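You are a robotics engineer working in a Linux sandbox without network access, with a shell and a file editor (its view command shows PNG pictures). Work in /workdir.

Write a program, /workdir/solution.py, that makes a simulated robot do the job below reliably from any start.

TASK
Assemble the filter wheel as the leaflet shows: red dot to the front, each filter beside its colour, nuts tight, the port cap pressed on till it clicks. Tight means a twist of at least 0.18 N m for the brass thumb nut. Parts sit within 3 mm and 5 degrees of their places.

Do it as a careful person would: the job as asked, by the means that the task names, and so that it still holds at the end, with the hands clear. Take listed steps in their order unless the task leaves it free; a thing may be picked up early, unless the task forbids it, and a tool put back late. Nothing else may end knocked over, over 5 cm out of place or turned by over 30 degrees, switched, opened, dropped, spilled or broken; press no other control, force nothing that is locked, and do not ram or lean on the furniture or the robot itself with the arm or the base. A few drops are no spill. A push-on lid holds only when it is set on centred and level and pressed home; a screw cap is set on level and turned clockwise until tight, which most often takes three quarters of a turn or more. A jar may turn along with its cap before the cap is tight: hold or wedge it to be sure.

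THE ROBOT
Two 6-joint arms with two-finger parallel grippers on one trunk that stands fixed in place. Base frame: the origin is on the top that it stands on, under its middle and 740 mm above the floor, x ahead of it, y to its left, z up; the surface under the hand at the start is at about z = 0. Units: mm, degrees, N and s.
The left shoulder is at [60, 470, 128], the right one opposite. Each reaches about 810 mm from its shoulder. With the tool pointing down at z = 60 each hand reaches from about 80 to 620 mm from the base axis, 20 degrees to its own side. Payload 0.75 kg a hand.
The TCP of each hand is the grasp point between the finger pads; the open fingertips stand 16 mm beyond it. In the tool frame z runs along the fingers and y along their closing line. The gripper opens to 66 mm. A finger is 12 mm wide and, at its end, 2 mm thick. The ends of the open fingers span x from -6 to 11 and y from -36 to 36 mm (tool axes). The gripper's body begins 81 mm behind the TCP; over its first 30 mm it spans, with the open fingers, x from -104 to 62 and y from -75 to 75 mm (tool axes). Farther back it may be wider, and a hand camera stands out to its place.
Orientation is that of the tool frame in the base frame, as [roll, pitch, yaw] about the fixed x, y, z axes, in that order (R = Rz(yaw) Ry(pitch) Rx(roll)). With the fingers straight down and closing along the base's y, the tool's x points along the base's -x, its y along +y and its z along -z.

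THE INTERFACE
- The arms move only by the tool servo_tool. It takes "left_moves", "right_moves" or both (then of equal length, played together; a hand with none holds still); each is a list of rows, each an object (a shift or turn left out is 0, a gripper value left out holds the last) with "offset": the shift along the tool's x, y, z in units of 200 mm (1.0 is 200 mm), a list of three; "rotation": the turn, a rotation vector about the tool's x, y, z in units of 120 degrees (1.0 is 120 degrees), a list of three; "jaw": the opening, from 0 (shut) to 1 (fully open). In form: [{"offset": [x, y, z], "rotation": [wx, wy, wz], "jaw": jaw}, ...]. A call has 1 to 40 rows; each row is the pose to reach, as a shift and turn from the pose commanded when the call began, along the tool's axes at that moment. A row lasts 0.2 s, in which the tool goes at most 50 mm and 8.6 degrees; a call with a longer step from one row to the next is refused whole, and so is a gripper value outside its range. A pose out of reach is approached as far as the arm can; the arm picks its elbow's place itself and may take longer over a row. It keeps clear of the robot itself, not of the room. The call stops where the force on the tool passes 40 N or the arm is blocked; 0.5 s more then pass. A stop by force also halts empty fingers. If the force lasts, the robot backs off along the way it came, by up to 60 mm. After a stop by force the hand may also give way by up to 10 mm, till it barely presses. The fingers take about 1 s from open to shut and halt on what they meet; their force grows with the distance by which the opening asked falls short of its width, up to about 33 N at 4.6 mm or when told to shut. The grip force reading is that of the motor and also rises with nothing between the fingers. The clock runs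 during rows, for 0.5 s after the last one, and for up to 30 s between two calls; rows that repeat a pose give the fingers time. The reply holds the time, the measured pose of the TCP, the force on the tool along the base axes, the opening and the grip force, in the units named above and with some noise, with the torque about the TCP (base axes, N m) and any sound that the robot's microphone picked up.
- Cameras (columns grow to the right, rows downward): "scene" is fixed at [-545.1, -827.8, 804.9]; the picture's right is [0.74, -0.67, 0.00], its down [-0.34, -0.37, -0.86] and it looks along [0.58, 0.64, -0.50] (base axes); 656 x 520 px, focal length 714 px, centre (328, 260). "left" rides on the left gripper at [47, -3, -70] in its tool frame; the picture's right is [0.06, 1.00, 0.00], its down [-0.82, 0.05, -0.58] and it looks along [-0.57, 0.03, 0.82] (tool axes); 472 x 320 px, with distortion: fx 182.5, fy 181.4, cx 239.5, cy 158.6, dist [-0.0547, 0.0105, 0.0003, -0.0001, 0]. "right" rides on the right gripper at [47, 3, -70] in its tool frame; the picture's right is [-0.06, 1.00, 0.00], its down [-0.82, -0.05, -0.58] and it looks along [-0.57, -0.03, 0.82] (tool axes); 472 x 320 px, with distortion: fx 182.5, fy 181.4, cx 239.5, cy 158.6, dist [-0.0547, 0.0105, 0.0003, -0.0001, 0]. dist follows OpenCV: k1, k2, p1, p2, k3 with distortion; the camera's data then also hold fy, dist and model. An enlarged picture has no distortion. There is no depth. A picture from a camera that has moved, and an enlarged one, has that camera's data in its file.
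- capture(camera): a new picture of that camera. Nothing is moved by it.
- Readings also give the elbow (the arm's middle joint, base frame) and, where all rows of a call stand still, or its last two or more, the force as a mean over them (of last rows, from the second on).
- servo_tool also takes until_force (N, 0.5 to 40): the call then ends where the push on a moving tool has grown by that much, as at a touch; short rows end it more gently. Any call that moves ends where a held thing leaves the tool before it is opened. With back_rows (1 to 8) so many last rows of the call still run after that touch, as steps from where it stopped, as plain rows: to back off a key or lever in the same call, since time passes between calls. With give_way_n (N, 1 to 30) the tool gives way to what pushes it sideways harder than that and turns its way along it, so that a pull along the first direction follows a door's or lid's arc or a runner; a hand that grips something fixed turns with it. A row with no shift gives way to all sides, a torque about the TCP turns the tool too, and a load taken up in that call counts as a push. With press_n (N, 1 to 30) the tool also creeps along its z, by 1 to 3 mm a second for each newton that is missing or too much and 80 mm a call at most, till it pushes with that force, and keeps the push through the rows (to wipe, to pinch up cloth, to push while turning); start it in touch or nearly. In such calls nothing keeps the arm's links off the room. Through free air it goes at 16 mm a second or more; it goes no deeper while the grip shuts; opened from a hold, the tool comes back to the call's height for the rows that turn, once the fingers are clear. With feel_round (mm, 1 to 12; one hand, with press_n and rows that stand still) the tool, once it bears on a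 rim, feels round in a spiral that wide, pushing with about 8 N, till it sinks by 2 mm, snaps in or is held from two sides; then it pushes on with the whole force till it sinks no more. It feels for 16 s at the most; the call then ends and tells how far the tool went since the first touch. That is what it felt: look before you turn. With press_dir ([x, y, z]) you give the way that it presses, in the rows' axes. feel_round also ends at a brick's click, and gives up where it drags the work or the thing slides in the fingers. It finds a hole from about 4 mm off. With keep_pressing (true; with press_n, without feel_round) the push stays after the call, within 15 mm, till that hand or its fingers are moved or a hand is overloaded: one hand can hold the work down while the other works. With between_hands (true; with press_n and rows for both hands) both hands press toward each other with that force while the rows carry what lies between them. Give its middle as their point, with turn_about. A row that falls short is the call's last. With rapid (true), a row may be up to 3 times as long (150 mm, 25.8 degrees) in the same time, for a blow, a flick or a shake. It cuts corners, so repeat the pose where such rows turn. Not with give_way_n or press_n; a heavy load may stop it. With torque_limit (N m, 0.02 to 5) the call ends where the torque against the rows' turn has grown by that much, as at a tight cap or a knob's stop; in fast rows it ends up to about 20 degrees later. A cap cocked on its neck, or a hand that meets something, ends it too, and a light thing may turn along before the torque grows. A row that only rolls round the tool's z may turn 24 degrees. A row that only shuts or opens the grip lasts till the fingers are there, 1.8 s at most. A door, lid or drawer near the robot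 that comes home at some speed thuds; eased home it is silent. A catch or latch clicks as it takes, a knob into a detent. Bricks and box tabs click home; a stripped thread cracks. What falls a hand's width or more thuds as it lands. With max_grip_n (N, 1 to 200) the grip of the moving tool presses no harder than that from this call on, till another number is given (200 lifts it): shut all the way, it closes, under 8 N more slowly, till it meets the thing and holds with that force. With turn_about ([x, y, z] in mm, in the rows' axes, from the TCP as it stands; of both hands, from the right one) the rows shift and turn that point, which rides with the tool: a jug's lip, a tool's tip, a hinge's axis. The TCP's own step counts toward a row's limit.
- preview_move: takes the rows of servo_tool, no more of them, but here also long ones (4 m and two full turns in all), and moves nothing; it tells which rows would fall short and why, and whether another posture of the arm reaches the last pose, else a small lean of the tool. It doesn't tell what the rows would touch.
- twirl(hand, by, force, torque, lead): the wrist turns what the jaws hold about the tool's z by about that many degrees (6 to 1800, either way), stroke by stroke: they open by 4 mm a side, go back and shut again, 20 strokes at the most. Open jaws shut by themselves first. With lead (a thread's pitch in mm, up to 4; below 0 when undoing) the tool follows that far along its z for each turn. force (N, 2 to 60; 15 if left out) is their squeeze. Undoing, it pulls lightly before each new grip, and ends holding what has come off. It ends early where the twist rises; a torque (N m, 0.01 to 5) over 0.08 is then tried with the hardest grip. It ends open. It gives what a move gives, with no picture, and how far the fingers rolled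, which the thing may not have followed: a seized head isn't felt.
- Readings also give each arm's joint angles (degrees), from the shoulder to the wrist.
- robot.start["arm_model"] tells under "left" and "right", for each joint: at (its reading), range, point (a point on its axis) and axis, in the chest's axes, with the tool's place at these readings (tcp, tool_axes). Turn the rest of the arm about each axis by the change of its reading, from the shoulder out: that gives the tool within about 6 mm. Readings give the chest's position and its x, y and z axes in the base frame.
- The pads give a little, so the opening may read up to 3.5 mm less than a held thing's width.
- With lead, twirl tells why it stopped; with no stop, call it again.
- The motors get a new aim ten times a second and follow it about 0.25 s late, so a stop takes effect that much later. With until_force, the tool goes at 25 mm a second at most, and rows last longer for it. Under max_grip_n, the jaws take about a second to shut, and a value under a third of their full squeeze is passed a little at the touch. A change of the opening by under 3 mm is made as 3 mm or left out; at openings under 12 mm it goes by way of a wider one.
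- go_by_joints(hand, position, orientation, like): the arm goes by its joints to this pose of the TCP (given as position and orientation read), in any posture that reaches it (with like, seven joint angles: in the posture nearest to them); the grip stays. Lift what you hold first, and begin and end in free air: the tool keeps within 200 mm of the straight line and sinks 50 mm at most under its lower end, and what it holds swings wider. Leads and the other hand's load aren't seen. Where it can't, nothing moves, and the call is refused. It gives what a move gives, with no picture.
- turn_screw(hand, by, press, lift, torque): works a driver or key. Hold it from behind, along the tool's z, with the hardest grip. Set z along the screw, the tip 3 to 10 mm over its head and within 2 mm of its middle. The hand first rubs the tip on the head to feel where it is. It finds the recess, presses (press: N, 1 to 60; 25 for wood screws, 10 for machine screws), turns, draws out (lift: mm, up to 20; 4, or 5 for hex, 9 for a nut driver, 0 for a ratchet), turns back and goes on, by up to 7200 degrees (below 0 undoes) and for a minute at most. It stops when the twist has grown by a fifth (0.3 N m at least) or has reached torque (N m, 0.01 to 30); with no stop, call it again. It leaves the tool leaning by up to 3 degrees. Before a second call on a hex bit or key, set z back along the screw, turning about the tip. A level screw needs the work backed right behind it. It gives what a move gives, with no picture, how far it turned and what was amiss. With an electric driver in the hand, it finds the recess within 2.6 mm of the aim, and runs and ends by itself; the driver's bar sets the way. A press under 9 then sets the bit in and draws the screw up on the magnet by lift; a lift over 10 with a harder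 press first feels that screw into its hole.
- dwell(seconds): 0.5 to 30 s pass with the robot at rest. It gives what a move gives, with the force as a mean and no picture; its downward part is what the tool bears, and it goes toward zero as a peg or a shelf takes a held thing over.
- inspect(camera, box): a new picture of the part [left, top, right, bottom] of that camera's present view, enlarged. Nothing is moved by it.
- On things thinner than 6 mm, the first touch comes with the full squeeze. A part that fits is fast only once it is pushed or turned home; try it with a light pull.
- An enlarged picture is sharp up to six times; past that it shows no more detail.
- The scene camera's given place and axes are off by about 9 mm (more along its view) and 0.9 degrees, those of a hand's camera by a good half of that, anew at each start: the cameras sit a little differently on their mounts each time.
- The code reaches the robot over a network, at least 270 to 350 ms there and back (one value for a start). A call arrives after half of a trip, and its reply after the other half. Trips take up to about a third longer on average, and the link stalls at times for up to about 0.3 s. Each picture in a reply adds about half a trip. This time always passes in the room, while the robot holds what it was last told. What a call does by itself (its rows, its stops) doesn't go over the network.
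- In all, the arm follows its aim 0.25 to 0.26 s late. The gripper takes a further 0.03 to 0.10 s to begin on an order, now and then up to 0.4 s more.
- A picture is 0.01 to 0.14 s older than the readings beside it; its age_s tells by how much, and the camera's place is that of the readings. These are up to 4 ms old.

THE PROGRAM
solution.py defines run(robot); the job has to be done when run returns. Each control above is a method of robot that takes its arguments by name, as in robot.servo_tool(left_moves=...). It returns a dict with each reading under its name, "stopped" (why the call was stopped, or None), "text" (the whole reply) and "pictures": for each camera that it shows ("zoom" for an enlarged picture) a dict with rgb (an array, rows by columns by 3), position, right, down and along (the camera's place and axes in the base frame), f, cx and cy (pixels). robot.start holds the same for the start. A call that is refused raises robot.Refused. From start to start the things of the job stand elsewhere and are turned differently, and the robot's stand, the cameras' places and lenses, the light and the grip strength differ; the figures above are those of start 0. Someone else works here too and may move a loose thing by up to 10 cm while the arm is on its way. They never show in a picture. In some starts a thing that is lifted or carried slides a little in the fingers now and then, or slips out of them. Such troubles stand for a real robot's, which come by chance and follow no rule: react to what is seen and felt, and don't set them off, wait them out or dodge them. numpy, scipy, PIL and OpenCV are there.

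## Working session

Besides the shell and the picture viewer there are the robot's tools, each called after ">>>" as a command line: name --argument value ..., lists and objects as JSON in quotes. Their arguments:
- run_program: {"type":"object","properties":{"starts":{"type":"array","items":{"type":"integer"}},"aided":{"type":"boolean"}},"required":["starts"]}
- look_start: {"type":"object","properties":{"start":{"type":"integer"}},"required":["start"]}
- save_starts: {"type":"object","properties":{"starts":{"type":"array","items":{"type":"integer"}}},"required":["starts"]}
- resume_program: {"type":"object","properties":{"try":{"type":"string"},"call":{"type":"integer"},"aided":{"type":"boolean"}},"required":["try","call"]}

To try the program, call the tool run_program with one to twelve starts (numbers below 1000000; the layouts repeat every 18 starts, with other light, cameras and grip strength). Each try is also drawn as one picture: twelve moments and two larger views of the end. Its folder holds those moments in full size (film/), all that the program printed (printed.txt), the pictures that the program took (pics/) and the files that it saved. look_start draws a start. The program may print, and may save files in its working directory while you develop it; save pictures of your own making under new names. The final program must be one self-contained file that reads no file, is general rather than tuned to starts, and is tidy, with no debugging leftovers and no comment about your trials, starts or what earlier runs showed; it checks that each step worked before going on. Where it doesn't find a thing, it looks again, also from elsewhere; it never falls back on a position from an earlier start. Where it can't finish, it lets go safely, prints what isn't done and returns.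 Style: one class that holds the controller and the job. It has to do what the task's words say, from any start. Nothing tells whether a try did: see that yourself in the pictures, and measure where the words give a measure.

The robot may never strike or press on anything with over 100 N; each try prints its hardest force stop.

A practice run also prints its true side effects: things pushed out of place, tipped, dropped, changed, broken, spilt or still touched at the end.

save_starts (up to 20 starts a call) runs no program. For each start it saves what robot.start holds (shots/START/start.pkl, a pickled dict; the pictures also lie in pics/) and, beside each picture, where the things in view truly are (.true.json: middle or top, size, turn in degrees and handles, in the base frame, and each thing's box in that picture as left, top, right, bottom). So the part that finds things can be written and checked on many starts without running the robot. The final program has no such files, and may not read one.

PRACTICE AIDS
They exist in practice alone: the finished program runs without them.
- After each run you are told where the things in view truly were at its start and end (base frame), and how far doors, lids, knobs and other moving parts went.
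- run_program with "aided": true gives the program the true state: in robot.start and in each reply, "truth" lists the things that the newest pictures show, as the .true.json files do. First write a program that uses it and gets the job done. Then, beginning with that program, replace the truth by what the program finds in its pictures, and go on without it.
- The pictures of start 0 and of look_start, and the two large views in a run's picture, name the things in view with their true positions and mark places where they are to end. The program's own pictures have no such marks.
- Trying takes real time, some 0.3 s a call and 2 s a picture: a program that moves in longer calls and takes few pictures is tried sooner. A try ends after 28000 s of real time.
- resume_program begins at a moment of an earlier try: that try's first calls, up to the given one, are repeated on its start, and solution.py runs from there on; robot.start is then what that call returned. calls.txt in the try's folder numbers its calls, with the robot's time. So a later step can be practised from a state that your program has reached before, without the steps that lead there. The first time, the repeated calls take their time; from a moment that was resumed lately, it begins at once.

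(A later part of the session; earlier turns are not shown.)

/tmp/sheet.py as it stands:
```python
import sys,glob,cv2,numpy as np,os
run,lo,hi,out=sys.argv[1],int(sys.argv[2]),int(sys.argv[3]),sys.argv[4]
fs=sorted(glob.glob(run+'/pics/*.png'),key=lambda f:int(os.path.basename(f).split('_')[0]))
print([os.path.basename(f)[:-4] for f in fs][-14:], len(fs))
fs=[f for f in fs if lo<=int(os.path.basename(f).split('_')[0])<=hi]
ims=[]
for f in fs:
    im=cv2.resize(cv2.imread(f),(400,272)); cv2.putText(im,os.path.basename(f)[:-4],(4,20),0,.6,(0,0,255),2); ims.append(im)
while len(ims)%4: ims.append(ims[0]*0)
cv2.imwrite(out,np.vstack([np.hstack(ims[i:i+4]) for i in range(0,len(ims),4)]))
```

>>> run_program --starts '[308,344,342,345,347,348,349,353,354,356,359,362]'

```text
start 308: the program ran to its end; ended at 1910 s after 1065 calls; force stops 0; side effects: none; picture: runs/037_start308/film.png
truly, at the start (base frame, mm): thrust bush middle [458.0, -275.0, 5.0], turned 46.0 degrees; pocket wheel middle [168.0, -95.0, 11.0], turned -42.0 degrees; red filter cell middle [586.0, -174.0, 8.0], turned 51.0 degrees; orange filter cell middle [336.0, -162.0, 8.0], turned -132.0 degrees; yellow filter cell middle [269.0, -316.0, 8.0], turned 51.0 degrees; green filter cell middle [389.0, -314.0, 8.0], turned 2.0 degrees; teal filter cell middle [185.0, -226.0, 8.0], turned 89.0 degrees; blue filter cell middle [459.0, -218.0, 8.0], turned 18.0 degrees; purple filter cell middle [117.0, 30.0, 8.0], turned 126.0 degrees; grey filter cell middle [392.0, -209.0, 8.0], turned 66.0 degrees; clear wheel cover middle [191.0, 244.0, 13.0], turned 24.0 degrees; brass thumb nut middle [457.0, 58.0, 7.0], turned -56.0 degrees; brass thumb nut middle [456.0, 186.0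, 7.0], turned -127.0 degrees; brass thumb nut middle [357.0, 218.0, 7.0], turned 89.0 degrees; port cap middle [379.0, 358.0, 6.0], turned -107.0 degrees; filter wheel leaflet middle [600.0, 107.0, 133.0], turned -89.0 degrees
truly, at the end (base frame, mm): pocket wheel middle [305.0, 75.0, 47.0], turned -90.0 degrees; red filter cell middle [263.0, 75.0, 46.0], turned -146.0 degrees; orange filter cell middle [275.0, 45.0, 46.0], turned -103.0 degrees; yellow filter cell middle [305.0, 33.0, 46.0], turned -158.0 degrees; green filter cell middle [334.0, 45.0, 46.0], turned 52.0 degrees; teal filter cell middle [346.0, 75.0, 46.0], turned -145.0 degrees; blue filter cell middle [334.0, 104.0, 46.0], turned 81.0 degrees; purple filter cell middle [305.0, 117.0, 46.0], turned 166.0 degrees; grey filter cell middle [275.0, 104.0, 46.0], turned 164.0 degrees; clear wheel cover middle [307.0, 75.0, 75.0], turned -90.0 degrees; brass thumb nut middle [243.0, 13.0, 73.0], turned 5.0 degrees; brass thumb nut middle [243.0, 137.0, 73.0], turned 176.0 degrees; brass thumb nut middle [373.0, 75.0, 73.0], turned 99.0 degrees; port cap middle [263.0, 75.0, 75.0], turned 145.0 degrees; beam splitter head middle [310.0, 425.0, 21.0], turned -90.0 degrees; mirror head middle [396.0, 425.0, 23.0], turned -90.0 degrees
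fitting the bush: it does not go on its seat
The filter wheel is assembled.

start 344: the program ran to its end; ended at 1852 s after 984 calls; force stops 0; side effects: none; picture: runs/037_start344/film.png
truly, at the start (base frame, mm): thrust bush middle [458.0, -275.0, 5.0], turned 46.0 degrees; pocket wheel middle [168.0, -95.0, 11.0], turned -42.0 degrees; red filter cell middle [586.0, -174.0, 8.0], turned 51.0 degrees; orange filter cell middle [336.0, -162.0, 8.0], turned -132.0 degrees; yellow filter cell middle [269.0, -316.0, 8.0], turned 51.0 degrees; green filter cell middle [389.0, -314.0, 8.0], turned 2.0 degrees; teal filter cell middle [185.0, -226.0, 8.0], turned 89.0 degrees; blue filter cell middle [459.0, -218.0, 8.0], turned 18.0 degrees; purple filter cell middle [117.0, 30.0, 8.0], turned 126.0 degrees; grey filter cell middle [392.0, -209.0, 8.0], turned 66.0 degrees; clear wheel cover middle [191.0, 244.0, 13.0], turned 24.0 degrees; brass thumb nut middle [457.0, 58.0, 7.0], turned -56.0 degrees; brass thumb nut middle [456.0, 186.0, 7.0], turned -127.0 degrees; brass thumb nut middle [357.0, 218.0, 7.0], turned 89.0 degrees; port cap middle [379.0, 358.0, 6.0], turned -107.0 degrees; filter wheel leaflet middle [600.0, 107.0, 133.0], turned -89.0 degrees
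truly, at the end (base frame, mm): pocket wheel middle [305.0, 75.0, 47.0], turned -89.0 degrees; red filter cell middle [263.0, 75.0, 46.0], turned 173.0 degrees; orange filter cell middle [276.0, 45.0, 46.0], turned -140.0 degrees; yellow filter cell middle [305.0, 34.0, 46.0], turned 169.0 degrees; green filter cell middle [335.0, 46.0, 46.0], turned 72.0 degrees; teal filter cell middle [347.0, 75.0, 46.0], turned 82.0 degrees; blue filter cell middle [334.0, 105.0, 46.0], turned 160.0 degrees; purple filter cell middle [304.0, 117.0, 46.0], turned 167.0 degrees; grey filter cell middle [275.0, 104.0, 46.0], turned 15.0 degrees; clear wheel cover middle [307.0, 74.0, 75.0], turned -90.0 degrees; brass thumb nut middle [243.0, 137.0, 73.0], turned -46.0 degrees; brass thumb nut middle [243.0, 13.0, 73.0], turned 154.0 degrees; brass thumb nut middle [373.0, 75.0, 73.0], turned 87.0 degrees; port cap middle [263.0, 74.0, 75.0], turned 163.0 degrees; beam splitter head middle [310.0, 425.0, 21.0], turned -90.0 degrees; screen clip middle [225.0, 420.0, 13.0], turned -90.0 degrees
The filter wheel is assembled.

start 342: the program ran to its end; ended at 1586 s after 856 calls; force stops 0; side effects: none; picture: runs/037_start342/film.png
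truly, at the start (base frame, mm): thrust bush middle [86.0, 71.0, 5.0], turned 100.0 degrees; pocket wheel middle [311.0, -109.0, 11.0], turned -8.0 degrees; red filter cell middle [448.0, 153.0, 8.0], turned -43.0 degrees; orange filter cell middle [153.0, 42.0, 8.0], turned -167.0 degrees; yellow filter cell middle [384.0, -358.0, 8.0], turned 164.0 degrees; green filter cell middle [427.0, -34.0, 8.0], turned 69.0 degrees; teal filter cell middle [175.0, -139.0, 8.0], turned 147.0 degrees; blue filter cell middle [454.0, -117.0, 8.0], turned -176.0 degrees; purple filter cell middle [452.0, 19.0, 8.0], turned 36.0 degrees; grey filter cell middle [117.0, -210.0, 8.0], turned 13.0 degrees; clear wheel cover middle [165.0, 233.0, 13.0], turned 154.0 degrees; brass thumb nut middle [400.0, 187.0, 7.0], turned -99.0 degrees; brass thumb nut middle [348.0, 239.0, 7.0], turned -92.0 degrees; brass thumb nut middle [317.0, 374.0, 7.0], turned -89.0 degrees; port cap middle [381.0, 314.0, 6.0], turned -68.0 degrees; beam splitter head middle [310.0, 425.0, 21.0], turned -90.0 degrees
truly, at the end (base frame, mm): pocket wheel middle [305.0, 75.0, 47.0], turned -90.0 degrees; red filter cell middle [263.0, 75.0, 46.0], turned -113.0 degrees; orange filter cell middle [275.0, 46.0, 46.0], turned -68.0 degrees; yellow filter cell middle [305.0, 33.0, 46.0], turned -175.0 degrees; green filter cell middle [334.0, 45.0, 46.0], turned 1.0 degrees; teal filter cell middle [347.0, 75.0, 46.0], turned 58.0 degrees; blue filter cell middle [335.0, 104.0, 46.0], turned -121.0 degrees; purple filter cell middle [305.0, 117.0, 46.0], turned 46.0 degrees; grey filter cell middle [275.0, 105.0, 46.0], turned -102.0 degrees; clear wheel cover middle [307.0, 75.0, 75.0], turned -90.0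 degrees; brass thumb nut middle [243.0, 137.0, 73.0], turned -69.0 degrees; brass thumb nut middle [373.0, 75.0, 73.0], turned -126.0 degrees; brass thumb nut middle [243.0, 13.0, 73.0], turned -122.0 degrees; port cap middle [263.0, 75.0, 75.0], turned -38.0 degrees; beam splitter head middle [310.0, 425.0, 21.0], turned -90.0 degrees; screen clip middle [225.0, 420.0, 13.0], turned -90.0 degrees
The filter wheel is assembled.

start 345: the program ran to its end; ended at 1841 s after 942 calls; force stops 0; side effects: none; picture: runs/037_start345/film.png
truly, at the start (base frame, mm): thrust bush middle [459.0, -274.0, 5.0], turned 119.0 degrees; pocket wheel middle [306.0, -140.0, 11.0], turned -75.0 degrees; orange filter cell middle [186.0, -274.0, 8.0], turned 29.0 degrees; yellow filter cell middle [300.0, -341.0, 8.0], turned 7.0 degrees; green filter cell middle [389.0, -245.0, 8.0], turned -149.0 degrees; teal filter cell middle [553.0, -215.0, 8.0], turned -48.0 degrees; blue filter cell middle [442.0, -129.0, 8.0], turned 149.0 degrees; purple filter cell middle [453.0, 21.0, 8.0], turned 68.0 degrees; grey filter cell middle [452.0, 99.0, 8.0], turned 84.0 degrees; clear wheel cover middle [137.0, 241.0, 13.0], turned -167.0 degrees; brass thumb nut middle [283.0, 179.0, 7.0], turned -7.0 degrees; brass thumb nut middle [270.0, 295.0, 7.0], turned 41.0 degrees; brass thumb nut middle [418.0, 367.0, 7.0], turned -75.0 degrees; port cap middle [428.0, 230.0, 6.0], turned -118.0 degrees; filter wheel leaflet middle [599.0, 75.0, 133.0], turned -90.0 degrees; beam splitter head middle [310.0, 425.0, 21.0], turned -90.0 degrees
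truly, at the end (base frame, mm): pocket wheel middle [305.0, 75.0, 47.0], turned -89.0 degrees; red filter cell middle [263.0, 74.0, 46.0], turned -26.0 degrees; orange filter cell middle [276.0, 44.0, 46.0], turned 150.0 degrees; yellow filter cell middle [305.0, 33.0, 46.0], turned 57.0 degrees; green filter cell middle [335.0, 46.0, 46.0], turned -173.0 degrees; teal filter cell middle [347.0, 75.0, 46.0], turned -5.0 degrees; blue filter cell middle [334.0, 105.0, 46.0], turned -132.0 degrees; purple filter cell middle [304.0, 117.0, 46.0], turned 99.0 degrees; grey filter cell middle [275.0, 104.0, 46.0], turned 124.0 degrees; clear wheel cover middle [308.0, 75.0, 75.0], turned -90.0 degrees; brass thumb nut middle [243.0, 13.0, 73.0], turned 2.0 degrees; brass thumb nut middle [243.0, 137.0, 73.0], turned 57.0 degrees; brass thumb nut middle [373.0, 75.0, 73.0], turned -75.0 degrees; port cap middle [264.0, 75.0, 75.0], turned -177.0 degrees; beam splitter head middle [310.0, 425.0, 21.0], turned -90.0 degrees; screen clip middle [225.0, 420.0, 13.0], turned -90.0 degrees
The filter wheel is assembled.

start 347: the program ran to its end; ended at 1839 s after 966 calls; force stops 0; side effects: none; picture: runs/037_start347/film.png
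truly, at the start (base frame, mm): thrust bush middle [548.0, -150.0, 5.0], turned 113.0 degrees; pocket wheel middle [252.0, -146.0, 11.0], turned -32.0 degrees; red filter cell middle [480.0, -329.0, 8.0], turned -50.0 degrees; orange filter cell middle [200.0, 23.0, 8.0], turned 14.0 degrees; yellow filter cell middle [371.0, -207.0, 8.0], turned 59.0 degrees; green filter cell middle [367.0, -94.0, 8.0], turned -138.0 degrees; teal filter cell middle [425.0, 115.0, 8.0], turned 99.0 degrees; blue filter cell middle [466.0, 47.0, 8.0], turned -99.0 degrees; purple filter cell middle [437.0, -255.0, 8.0], turned 14.0 degrees; grey filter cell middle [365.0, -259.0, 8.0], turned -89.0 degrees; clear wheel cover middle [98.0, 183.0, 13.0], turned 87.0 degrees; brass thumb nut middle [321.0, 241.0, 7.0], turned 177.0 degrees; brass thumb nut middle [410.0, 208.0, 7.0], turned -76.0 degrees; brass thumb nut middle [342.0, 359.0, 7.0], turned -61.0 degrees; port cap middle [430.0, 341.0, 6.0], turned -73.0 degrees; filter wheel leaflet middle [601.0, 122.0, 133.0], turned -90.0 degrees
truly, at the end (base frame, mm): pocket wheel middle [305.0, 75.0, 47.0], turned -90.0 degrees; red filter cell middle [264.0, 75.0, 46.0], turned -38.0 degrees; orange filter cell middle [276.0, 45.0, 46.0], turned -15.0 degrees; yellow filter cell middle [305.0, 33.0, 46.0], turned -40.0 degrees; green filter cell middle [335.0, 45.0, 46.0], turned 45.0 degrees; teal filter cell middle [347.0, 75.0, 46.0], turned -12.0 degrees; blue filter cell middle [335.0, 104.0, 46.0], turned -10.0 degrees; purple filter cell middle [305.0, 117.0, 46.0], turned -118.0 degrees; grey filter cell middle [275.0, 104.0, 46.0], turned -94.0 degrees; clear wheel cover middle [307.0, 75.0, 75.0], turned -90.0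 degrees; brass thumb nut middle [373.0, 75.0, 73.0], turned 172.0 degrees; brass thumb nut middle [243.0, 137.0, 73.0], turned -153.0 degrees; brass thumb nut middle [243.0, 13.0, 73.0], turned 158.0 degrees; port cap middle [263.0, 75.0, 75.0], turned -35.0 degrees; beam splitter head middle [310.0, 425.0, 21.0], turned -90.0 degrees; screen clip middle [225.0, 420.0, 13.0], turned -90.0 degrees
The filter wheel is assembled.

start 348: the program ran to its end; ended at 1638 s after 888 calls; force stops 0; side effects: none; picture: runs/037_start348/film.png
truly, at the start (base frame, mm): thrust bush middle [318.0, -403.0, 5.0], turned 160.0 degrees; pocket wheel middle [290.0, -253.0, 11.0], turned -165.0 degrees; red filter cell middle [446.0, -291.0, 8.0], turned -171.0 degrees; orange filter cell middle [87.0, -238.0, 8.0], turned -10.0 degrees; yellow filter cell middle [400.0, -288.0, 8.0], turned -179.0 degrees; green filter cell middle [271.0, -395.0, 8.0], turned 148.0 degrees; teal filter cell middle [87.0, -161.0, 8.0], turned 173.0 degrees; blue filter cell middle [442.0, -104.0, 8.0], turned 37.0 degrees; purple filter cell middle [432.0, -28.0, 8.0], turned 21.0 degrees; grey filter cell middle [171.0, -137.0, 8.0], turned -96.0 degrees; clear wheel cover middle [167.0, 178.0, 13.0], turned -105.0 degrees; brass thumb nut middle [415.0, 72.0, 7.0], turned 13.0 degrees; brass thumb nut middle [363.0, 154.0, 7.0], turned -117.0 degrees; brass thumb nut middle [349.0, 269.0, 7.0], turned -104.0 degrees; port cap middle [447.0, 173.0, 6.0], turned -63.0 degrees; beam splitter head middle [310.0, 405.0, 21.0], turned -90.0 degrees
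truly, at the end (base frame, mm): pocket wheel middle [305.0, -25.0, 47.0], turned -90.0 degrees; red filter cell middle [261.0, -25.0, 49.0], turned 112.0 degrees; orange filter cell middle [274.0, -56.0, 50.0], turned -34.0 degrees; yellow filter cell middle [305.0, -67.0, 45.0], turned -119.0 degrees; green filter cell middle [334.0, -55.0, 46.0], turned 103.0 degrees; teal filter cell middle [347.0, -25.0, 47.0], turned 80.0 degrees; blue filter cell middle [335.0, 4.0, 47.0], turned 173.0 degrees; purple filter cell middle [305.0, 17.0, 46.0], turned 83.0 degrees; grey filter cell middle [275.0, 5.0, 45.0], turned -112.0 degrees; clear wheel cover middle [306.0, -24.0, 75.0], turned -90.0 degrees; brass thumb nut middle [243.0, -87.0, 73.0], turned -31.0 degrees; brass thumb nut middle [243.0, 37.0, 73.0], turned -178.0 degrees; brass thumb nut middle [373.0, -25.0, 73.0], turned 160.0 degrees; port cap middle [262.0, -24.0, 75.0], turned -54.0 degrees; diode laser head middle [224.0, 405.0, 21.0], turned -90.0 degrees; beam splitter head middle [310.0, 405.0, 21.0], turned -90.0 degrees
The filter wheel is assembled.

start 349: the program ran to its end; ended at 1709 s after 1036 calls; force stops 0; side effects: none; picture: runs/037_start349/film.png
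truly, at the start (base frame, mm): thrust bush middle [492.0, -393.0, 5.0], turned 82.0 degrees; pocket wheel middle [179.0, -180.0, 11.0], turned -52.0 degrees; red filter cell middle [392.0, -176.0, 8.0], turned 48.0 degrees; orange filter cell middle [137.0, -334.0, 8.0], turned 19.0 degrees; yellow filter cell middle [430.0, -252.0, 8.0], turned -161.0 degrees; green filter cell middle [159.0, 59.0, 8.0], turned -111.0 degrees; teal filter cell middle [223.0, -368.0, 8.0], turned -132.0 degrees; blue filter cell middle [440.0, -35.0, 8.0], turned 53.0 degrees; purple filter cell middle [341.0, -374.0, 8.0], turned -175.0 degrees; grey filter cell middle [390.0, 79.0, 8.0], turned -129.0 degrees; clear wheel cover middle [270.0, 175.0, 13.0], turned -92.0 degrees; brass thumb nut middle [423.0, 26.0, 7.0], turned 132.0 degrees; brass thumb nut middle [457.0, 120.0, 7.0], turned -106.0 degrees; brass thumb nut middle [424.0, 223.0, 7.0], turned -77.0 degrees; port cap middle [407.0, 173.0, 6.0], turned -98.0 degrees; mirror head middle [396.0, 405.0, 23.0], turned -90.0 degrees
truly, at the end (base frame, mm): pocket wheel middle [305.0, -25.0, 47.0], turned -90.0 degrees; red filter cell middle [263.0, -26.0, 46.0], turned 7.0 degrees; orange filter cell middle [275.0, -55.0, 46.0], turned 48.0 degrees; yellow filter cell middle [305.0, -67.0, 46.0], turned -130.0 degrees; green filter cell middle [334.0, -55.0, 46.0], turned -68.0 degrees; teal filter cell middle [347.0, -26.0, 46.0], turned -163.0 degrees; blue filter cell middle [335.0, 4.0, 46.0], turned 81.0 degrees; purple filter cell middle [305.0, 16.0, 46.0], turned -134.0 degrees; grey filter cell middle [276.0, 4.0, 46.0], turned -158.0 degrees; clear wheel cover middle [306.0, -24.0, 75.0], turned -90.0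 degrees; brass thumb nut middle [373.0, -25.0, 73.0], turned 177.0 degrees; brass thumb nut middle [243.0, -87.0, 73.0], turned -161.0 degrees; brass thumb nut middle [243.0, 37.0, 73.0], turned -64.0 degrees; port cap middle [262.0, -24.0, 75.0], turned -146.0 degrees; diode laser head middle [224.0, 405.0, 21.0], turned -90.0 degrees; beam splitter head middle [310.0, 405.0, 21.0], turned -90.0 degrees
The filter wheel is assembled.

start 353: the program ran to its end; ended at 1824 s after 1001 calls; force stops 0; side effects: none; picture: runs/037_start353/film.png
truly, at the start (base frame, mm): thrust bush middle [396.0, -178.0, 5.0], turned 179.0 degrees; pocket wheel middle [186.0, -110.0, 11.0], turned -20.0 degrees; red filter cell middle [409.0, -103.0, 8.0], turned -114.0 degrees; orange filter cell middle [442.0, -197.0, 8.0], turned -178.0 degrees; yellow filter cell middle [297.0, -107.0, 8.0], turned -142.0 degrees; green filter cell middle [182.0, 97.0, 8.0], turned 83.0 degrees; teal filter cell middle [305.0, -213.0, 8.0], turned 170.0 degrees; blue filter cell middle [445.0, -25.0, 8.0], turned 161.0 degrees; purple filter cell middle [502.0, -236.0, 8.0], turned 153.0 degrees; grey filter cell middle [106.0, 80.0, 8.0], turned -147.0 degrees; clear wheel cover middle [169.0, 232.0, 13.0], turned -37.0 degrees; brass thumb nut middle [416.0, 163.0, 7.0], turned 83.0 degrees; brass thumb nut middle [310.0, 247.0, 7.0], turned -68.0 degrees; brass thumb nut middle [395.0, 294.0, 7.0], turned -86.0 degrees; port cap middle [364.0, 232.0, 6.0], turned -105.0 degrees; filter wheel leaflet middle [600.0, 76.0, 133.0], turned -90.0 degrees
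truly, at the end (base frame, mm): pocket wheel middle [305.0, 75.0, 47.0], turned -89.0 degrees; red filter cell middle [263.0, 75.0, 46.0], turned -167.0 degrees; orange filter cell middle [276.0, 45.0, 46.0], turned -131.0 degrees; yellow filter cell middle [306.0, 33.0, 46.0], turned -111.0 degrees; green filter cell middle [335.0, 46.0, 46.0], turned 23.0 degrees; teal filter cell middle [347.0, 76.0, 46.0], turned -38.0 degrees; blue filter cell middle [335.0, 105.0, 46.0], turned 163.0 degrees; purple filter cell middle [305.0, 117.0, 46.0], turned -84.0 degrees; grey filter cell middle [275.0, 104.0, 46.0], turned -176.0 degrees; clear wheel cover middle [308.0, 75.0, 75.0], turned -90.0 degrees; brass thumb nut middle [243.0, 13.0, 73.0], turned 128.0 degrees; brass thumb nut middle [373.0, 75.0, 73.0], turned 154.0 degrees; brass thumb nut middle [243.0, 137.0, 73.0], turned -79.0 degrees; port cap middle [264.0, 75.0, 75.0], turned 175.0 degrees; beam splitter head middle [310.0, 425.0, 21.0], turned -90.0 degrees; screen clip middle [225.0, 420.0, 13.0], turned -90.0 degrees
fitting the back nut: it has slipped out of the fingers
The filter wheel is assembled.

start 354: the program ran to its end; ended at 1715 s after 863 calls; force stops 0; side effects: none; picture: runs/037_start354/film.png
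truly, at the start (base frame, mm): thrust bush middle [443.0, -183.0, 5.0], turned 15.0 degrees; pocket wheel middle [206.0, -218.0, 11.0], turned -168.0 degrees; red filter cell middle [523.0, -455.0, 8.0], turned 67.0 degrees; orange filter cell middle [563.0, -341.0, 8.0], turned 84.0 degrees; yellow filter cell middle [345.0, -198.0, 8.0], turned 4.0 degrees; green filter cell middle [325.0, -321.0, 8.0], turned 131.0 degrees; teal filter cell middle [249.0, -323.0, 8.0], turned 114.0 degrees; blue filter cell middle [429.0, -51.0, 8.0], turned -38.0 degrees; purple filter cell middle [404.0, -251.0, 8.0], turned -83.0 degrees; grey filter cell middle [137.0, -58.0, 8.0], turned -173.0 degrees; clear wheel cover middle [229.0, 100.0, 13.0], turned -49.0 degrees; brass thumb nut middle [399.0, 81.0, 7.0], turned -30.0 degrees; brass thumb nut middle [412.0, 135.0, 7.0], turned 4.0 degrees; brass thumb nut middle [497.0, 176.0, 7.0], turned -69.0 degrees; port cap middle [465.0, 90.0, 6.0], turned -98.0 degrees; mirror head middle [396.0, 355.0, 23.0], turned -90.0 degrees
truly, at the end (base frame, mm): pocket wheel middle [305.0, -75.0, 47.0], turned -91.0 degrees; red filter cell middle [263.0, -75.0, 46.0], turned 77.0 degrees; orange filter cell middle [275.0, -104.0, 46.0], turned -26.0 degrees; yellow filter cell middle [304.0, -117.0, 46.0], turned 40.0 degrees; green filter cell middle [334.0, -105.0, 46.0], turned 128.0 degrees; teal filter cell middle [347.0, -76.0, 46.0], turned 104.0 degrees; blue filter cell middle [335.0, -46.0, 46.0], turned 30.0 degrees; purple filter cell middle [305.0, -34.0, 46.0], turned -83.0 degrees; grey filter cell middle [276.0, -45.0, 46.0], turned -154.0 degrees; clear wheel cover middle [306.0, -74.0, 75.0], turned -90.0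 degrees; brass thumb nut middle [373.0, -75.0, 73.0], turned -12.0 degrees; brass thumb nut middle [243.0, -137.0, 73.0], turned -19.0 degrees; brass thumb nut middle [243.0, -13.0, 73.0], turned 152.0 degrees; port cap middle [262.0, -74.0, 75.0], turned 58.0 degrees; mirror head middle [396.0, 355.0, 23.0], turned -90.0 degrees; beam splitter head middle [310.0, 275.0, 21.0], turned -90.0 degrees
The filter wheel is assembled.

start 356: the program ran to its end; ended at 1930 s after 1001 calls; force stops 0; side effects: none; picture: runs/037_start356/film.png
truly, at the start (base frame, mm): thrust bush middle [156.0, 68.0, 5.0], turned 72.0 degrees; pocket wheel middle [200.0, -101.0, 11.0], turned -58.0 degrees; red filter cell middle [372.0, -167.0, 8.0], turned 134.0 degrees; orange filter cell middle [408.0, -282.0, 8.0], turned -35.0 degrees; yellow filter cell middle [35.0, -90.0, 8.0], turned 90.0 degrees; green filter cell middle [353.0, -222.0, 8.0], turned 163.0 degrees; teal filter cell middle [428.0, -70.0, 8.0], turned 52.0 degrees; blue filter cell middle [485.0, -228.0, 8.0], turned 117.0 degrees; purple filter cell middle [419.0, 71.0, 8.0], turned -47.0 degrees; grey filter cell middle [250.0, -249.0, 8.0], turned 178.0 degrees; clear wheel cover middle [257.0, 290.0, 13.0], turned 5.0 degrees; brass thumb nut middle [456.0, 207.0, 7.0], turned -117.0 degrees; brass thumb nut middle [418.0, 275.0, 7.0], turned -92.0 degrees; brass thumb nut middle [374.0, 216.0, 7.0], turned 117.0 degrees; port cap middle [424.0, 326.0, 6.0], turned -88.0 degrees; filter wheel leaflet middle [600.0, 77.0, 133.0], turned -90.0 degrees
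truly, at the end (base frame, mm): pocket wheel middle [305.0, 75.0, 47.0], turned -90.0 degrees; red filter cell middle [263.0, 76.0, 46.0], turned 151.0 degrees; orange filter cell middle [275.0, 46.0, 46.0], turned 136.0 degrees; yellow filter cell middle [305.0, 33.0, 46.0], turned -69.0 degrees; green filter cell middle [334.0, 46.0, 46.0], turned 122.0 degrees; teal filter cell middle [347.0, 75.0, 46.0], turned 77.0 degrees; blue filter cell middle [335.0, 105.0, 46.0], turned 136.0 degrees; purple filter cell middle [305.0, 117.0, 46.0], turned -46.0 degrees; grey filter cell middle [275.0, 105.0, 46.0], turned 164.0 degrees; clear wheel cover middle [307.0, 74.0, 75.0], turned -90.0 degrees; brass thumb nut middle [373.0, 75.0, 73.0], turned 169.0 degrees; brass thumb nut middle [243.0, 137.0, 73.0], turned -77.0 degrees; brass thumb nut middle [243.0, 13.0, 73.0], turned 132.0 degrees; port cap middle [263.0, 74.0, 75.0], turned 177.0 degrees; screen clip middle [225.0, 420.0, 13.0], turned -90.0 degrees; beam splitter head middle [310.0, 505.0, 21.0], turned -90.0 degrees
fitting the cover: it has slipped out of the fingers
fitting the right nut: the fingers have not got it
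The filter wheel is assembled.

start 359: the program ran to its end; ended at 1796 s after 988 calls; force stops 0; side effects: none; picture: runs/037_start359/film.png
truly, at the start (base frame, mm): thrust bush middle [430.0, 81.0, 5.0], turned 72.0 degrees; pocket wheel middle [151.0, -53.0, 11.0], turned -21.0 degrees; red filter cell middle [314.0, -357.0, 8.0], turned 102.0 degrees; orange filter cell middle [366.0, -108.0, 8.0], turned 43.0 degrees; yellow filter cell middle [232.0, -260.0, 8.0], turned -81.0 degrees; green filter cell middle [385.0, -54.0, 8.0], turned -63.0 degrees; teal filter cell middle [382.0, -304.0, 8.0], turned 98.0 degrees; blue filter cell middle [326.0, -171.0, 8.0], turned -162.0 degrees; purple filter cell middle [466.0, -189.0, 8.0], turned 140.0 degrees; grey filter cell middle [465.0, -95.0, 8.0], turned 23.0 degrees; clear wheel cover middle [106.0, 218.0, 13.0], turned 58.0 degrees; brass thumb nut middle [453.0, 127.0, 7.0], turned -99.0 degrees; brass thumb nut middle [347.0, 318.0, 7.0], turned -104.0 degrees; brass thumb nut middle [455.0, 218.0, 7.0], turned -106.0 degrees; port cap middle [371.0, 239.0, 6.0], turned -87.0 degrees; filter wheel leaflet middle [599.0, 75.0, 133.0], turned -90.0 degrees
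truly, at the end (base frame, mm): pocket wheel middle [305.0, 75.0, 47.0], turned -90.0 degrees; red filter cell middle [264.0, 75.0, 46.0], turned 40.0 degrees; orange filter cell middle [276.0, 45.0, 46.0], turned 33.0 degrees; yellow filter cell middle [305.0, 33.0, 46.0], turned -162.0 degrees; green filter cell middle [335.0, 45.0, 46.0], turned 37.0 degrees; teal filter cell middle [347.0, 75.0, 46.0], turned -33.0 degrees; blue filter cell middle [335.0, 104.0, 46.0], turned -144.0 degrees; purple filter cell middle [306.0, 116.0, 46.0], turned 33.0 degrees; grey filter cell middle [276.0, 104.0, 46.0], turned -83.0 degrees; clear wheel cover middle [307.0, 74.0, 75.0], turned -90.0 degrees; brass thumb nut middle [373.0, 75.0, 73.0], turned -29.0 degrees; brass thumb nut middle [243.0, 137.0, 73.0], turned -117.0 degrees; brass thumb nut middle [243.0, 13.0, 73.0], turned -119.0 degrees; port cap middle [263.0, 75.0, 75.0], turned -91.0 degrees; beam splitter head middle [310.0, 425.0, 21.0], turned -90.0 degrees; screen clip middle [225.0, 420.0, 13.0], turned -90.0 degrees
The filter wheel is assembled.

start 362: the program ran to its end; ended at 1912 s after 1025 calls; force stops 0; side effects: none; picture: runs/037_start362/film.png
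truly, at the start (base frame, mm): thrust bush middle [458.0, -275.0, 5.0], turned 46.0 degrees; pocket wheel middle [168.0, -95.0, 11.0], turned -42.0 degrees; red filter cell middle [586.0, -174.0, 8.0], turned 51.0 degrees; orange filter cell middle [336.0, -162.0, 8.0], turned -132.0 degrees; yellow filter cell middle [269.0, -316.0, 8.0], turned 51.0 degrees; green filter cell middle [389.0, -314.0, 8.0], turned 2.0 degrees; teal filter cell middle [185.0, -226.0, 8.0], turned 89.0 degrees; blue filter cell middle [459.0, -218.0, 8.0], turned 18.0 degrees; purple filter cell middle [117.0, 30.0, 8.0], turned 126.0 degrees; grey filter cell middle [392.0, -209.0, 8.0], turned 66.0 degrees; clear wheel cover middle [191.0, 244.0, 13.0], turned 24.0 degrees; brass thumb nut middle [457.0, 58.0, 7.0], turned -56.0 degrees; brass thumb nut middle [456.0, 186.0, 7.0], turned -127.0 degrees; brass thumb nut middle [357.0, 218.0, 7.0], turned 89.0 degrees; port cap middle [379.0, 358.0, 6.0], turned -107.0 degrees; filter wheel leaflet middle [600.0, 107.0, 133.0], turned -89.0 degrees
truly, at the end (base frame, mm): pocket wheel middle [305.0, 75.0, 47.0], turned -90.0 degrees; red filter cell middle [263.0, 75.0, 46.0], turned -161.0 degrees; orange filter cell middle [276.0, 45.0, 46.0], turned -145.0 degrees; yellow filter cell middle [305.0, 33.0, 46.0], turned 2.0 degrees; green filter cell middle [335.0, 45.0, 46.0], turned 167.0 degrees; teal filter cell middle [347.0, 75.0, 46.0], turned 106.0 degrees; blue filter cell middle [335.0, 104.0, 46.0], turned 162.0 degrees; purple filter cell middle [305.0, 117.0, 46.0], turned 5.0 degrees; grey filter cell middle [275.0, 104.0, 46.0], turned 73.0 degrees; clear wheel cover middle [307.0, 74.0, 75.0], turned -90.0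 degrees; brass thumb nut middle [243.0, 13.0, 73.0], turned 4.0 degrees; brass thumb nut middle [243.0, 137.0, 73.0], turned -113.0 degrees; brass thumb nut middle [373.0, 75.0, 73.0], turned 98.0 degrees; port cap middle [263.0, 74.0, 75.0], turned 145.0 degrees; beam splitter head middle [310.0, 425.0, 21.0], turned -90.0 degrees; screen clip middle [225.0, 420.0, 13.0], turned -90.0 degrees
fitting the red cell: the fingers have not got it
The filter wheel is assembled.
```

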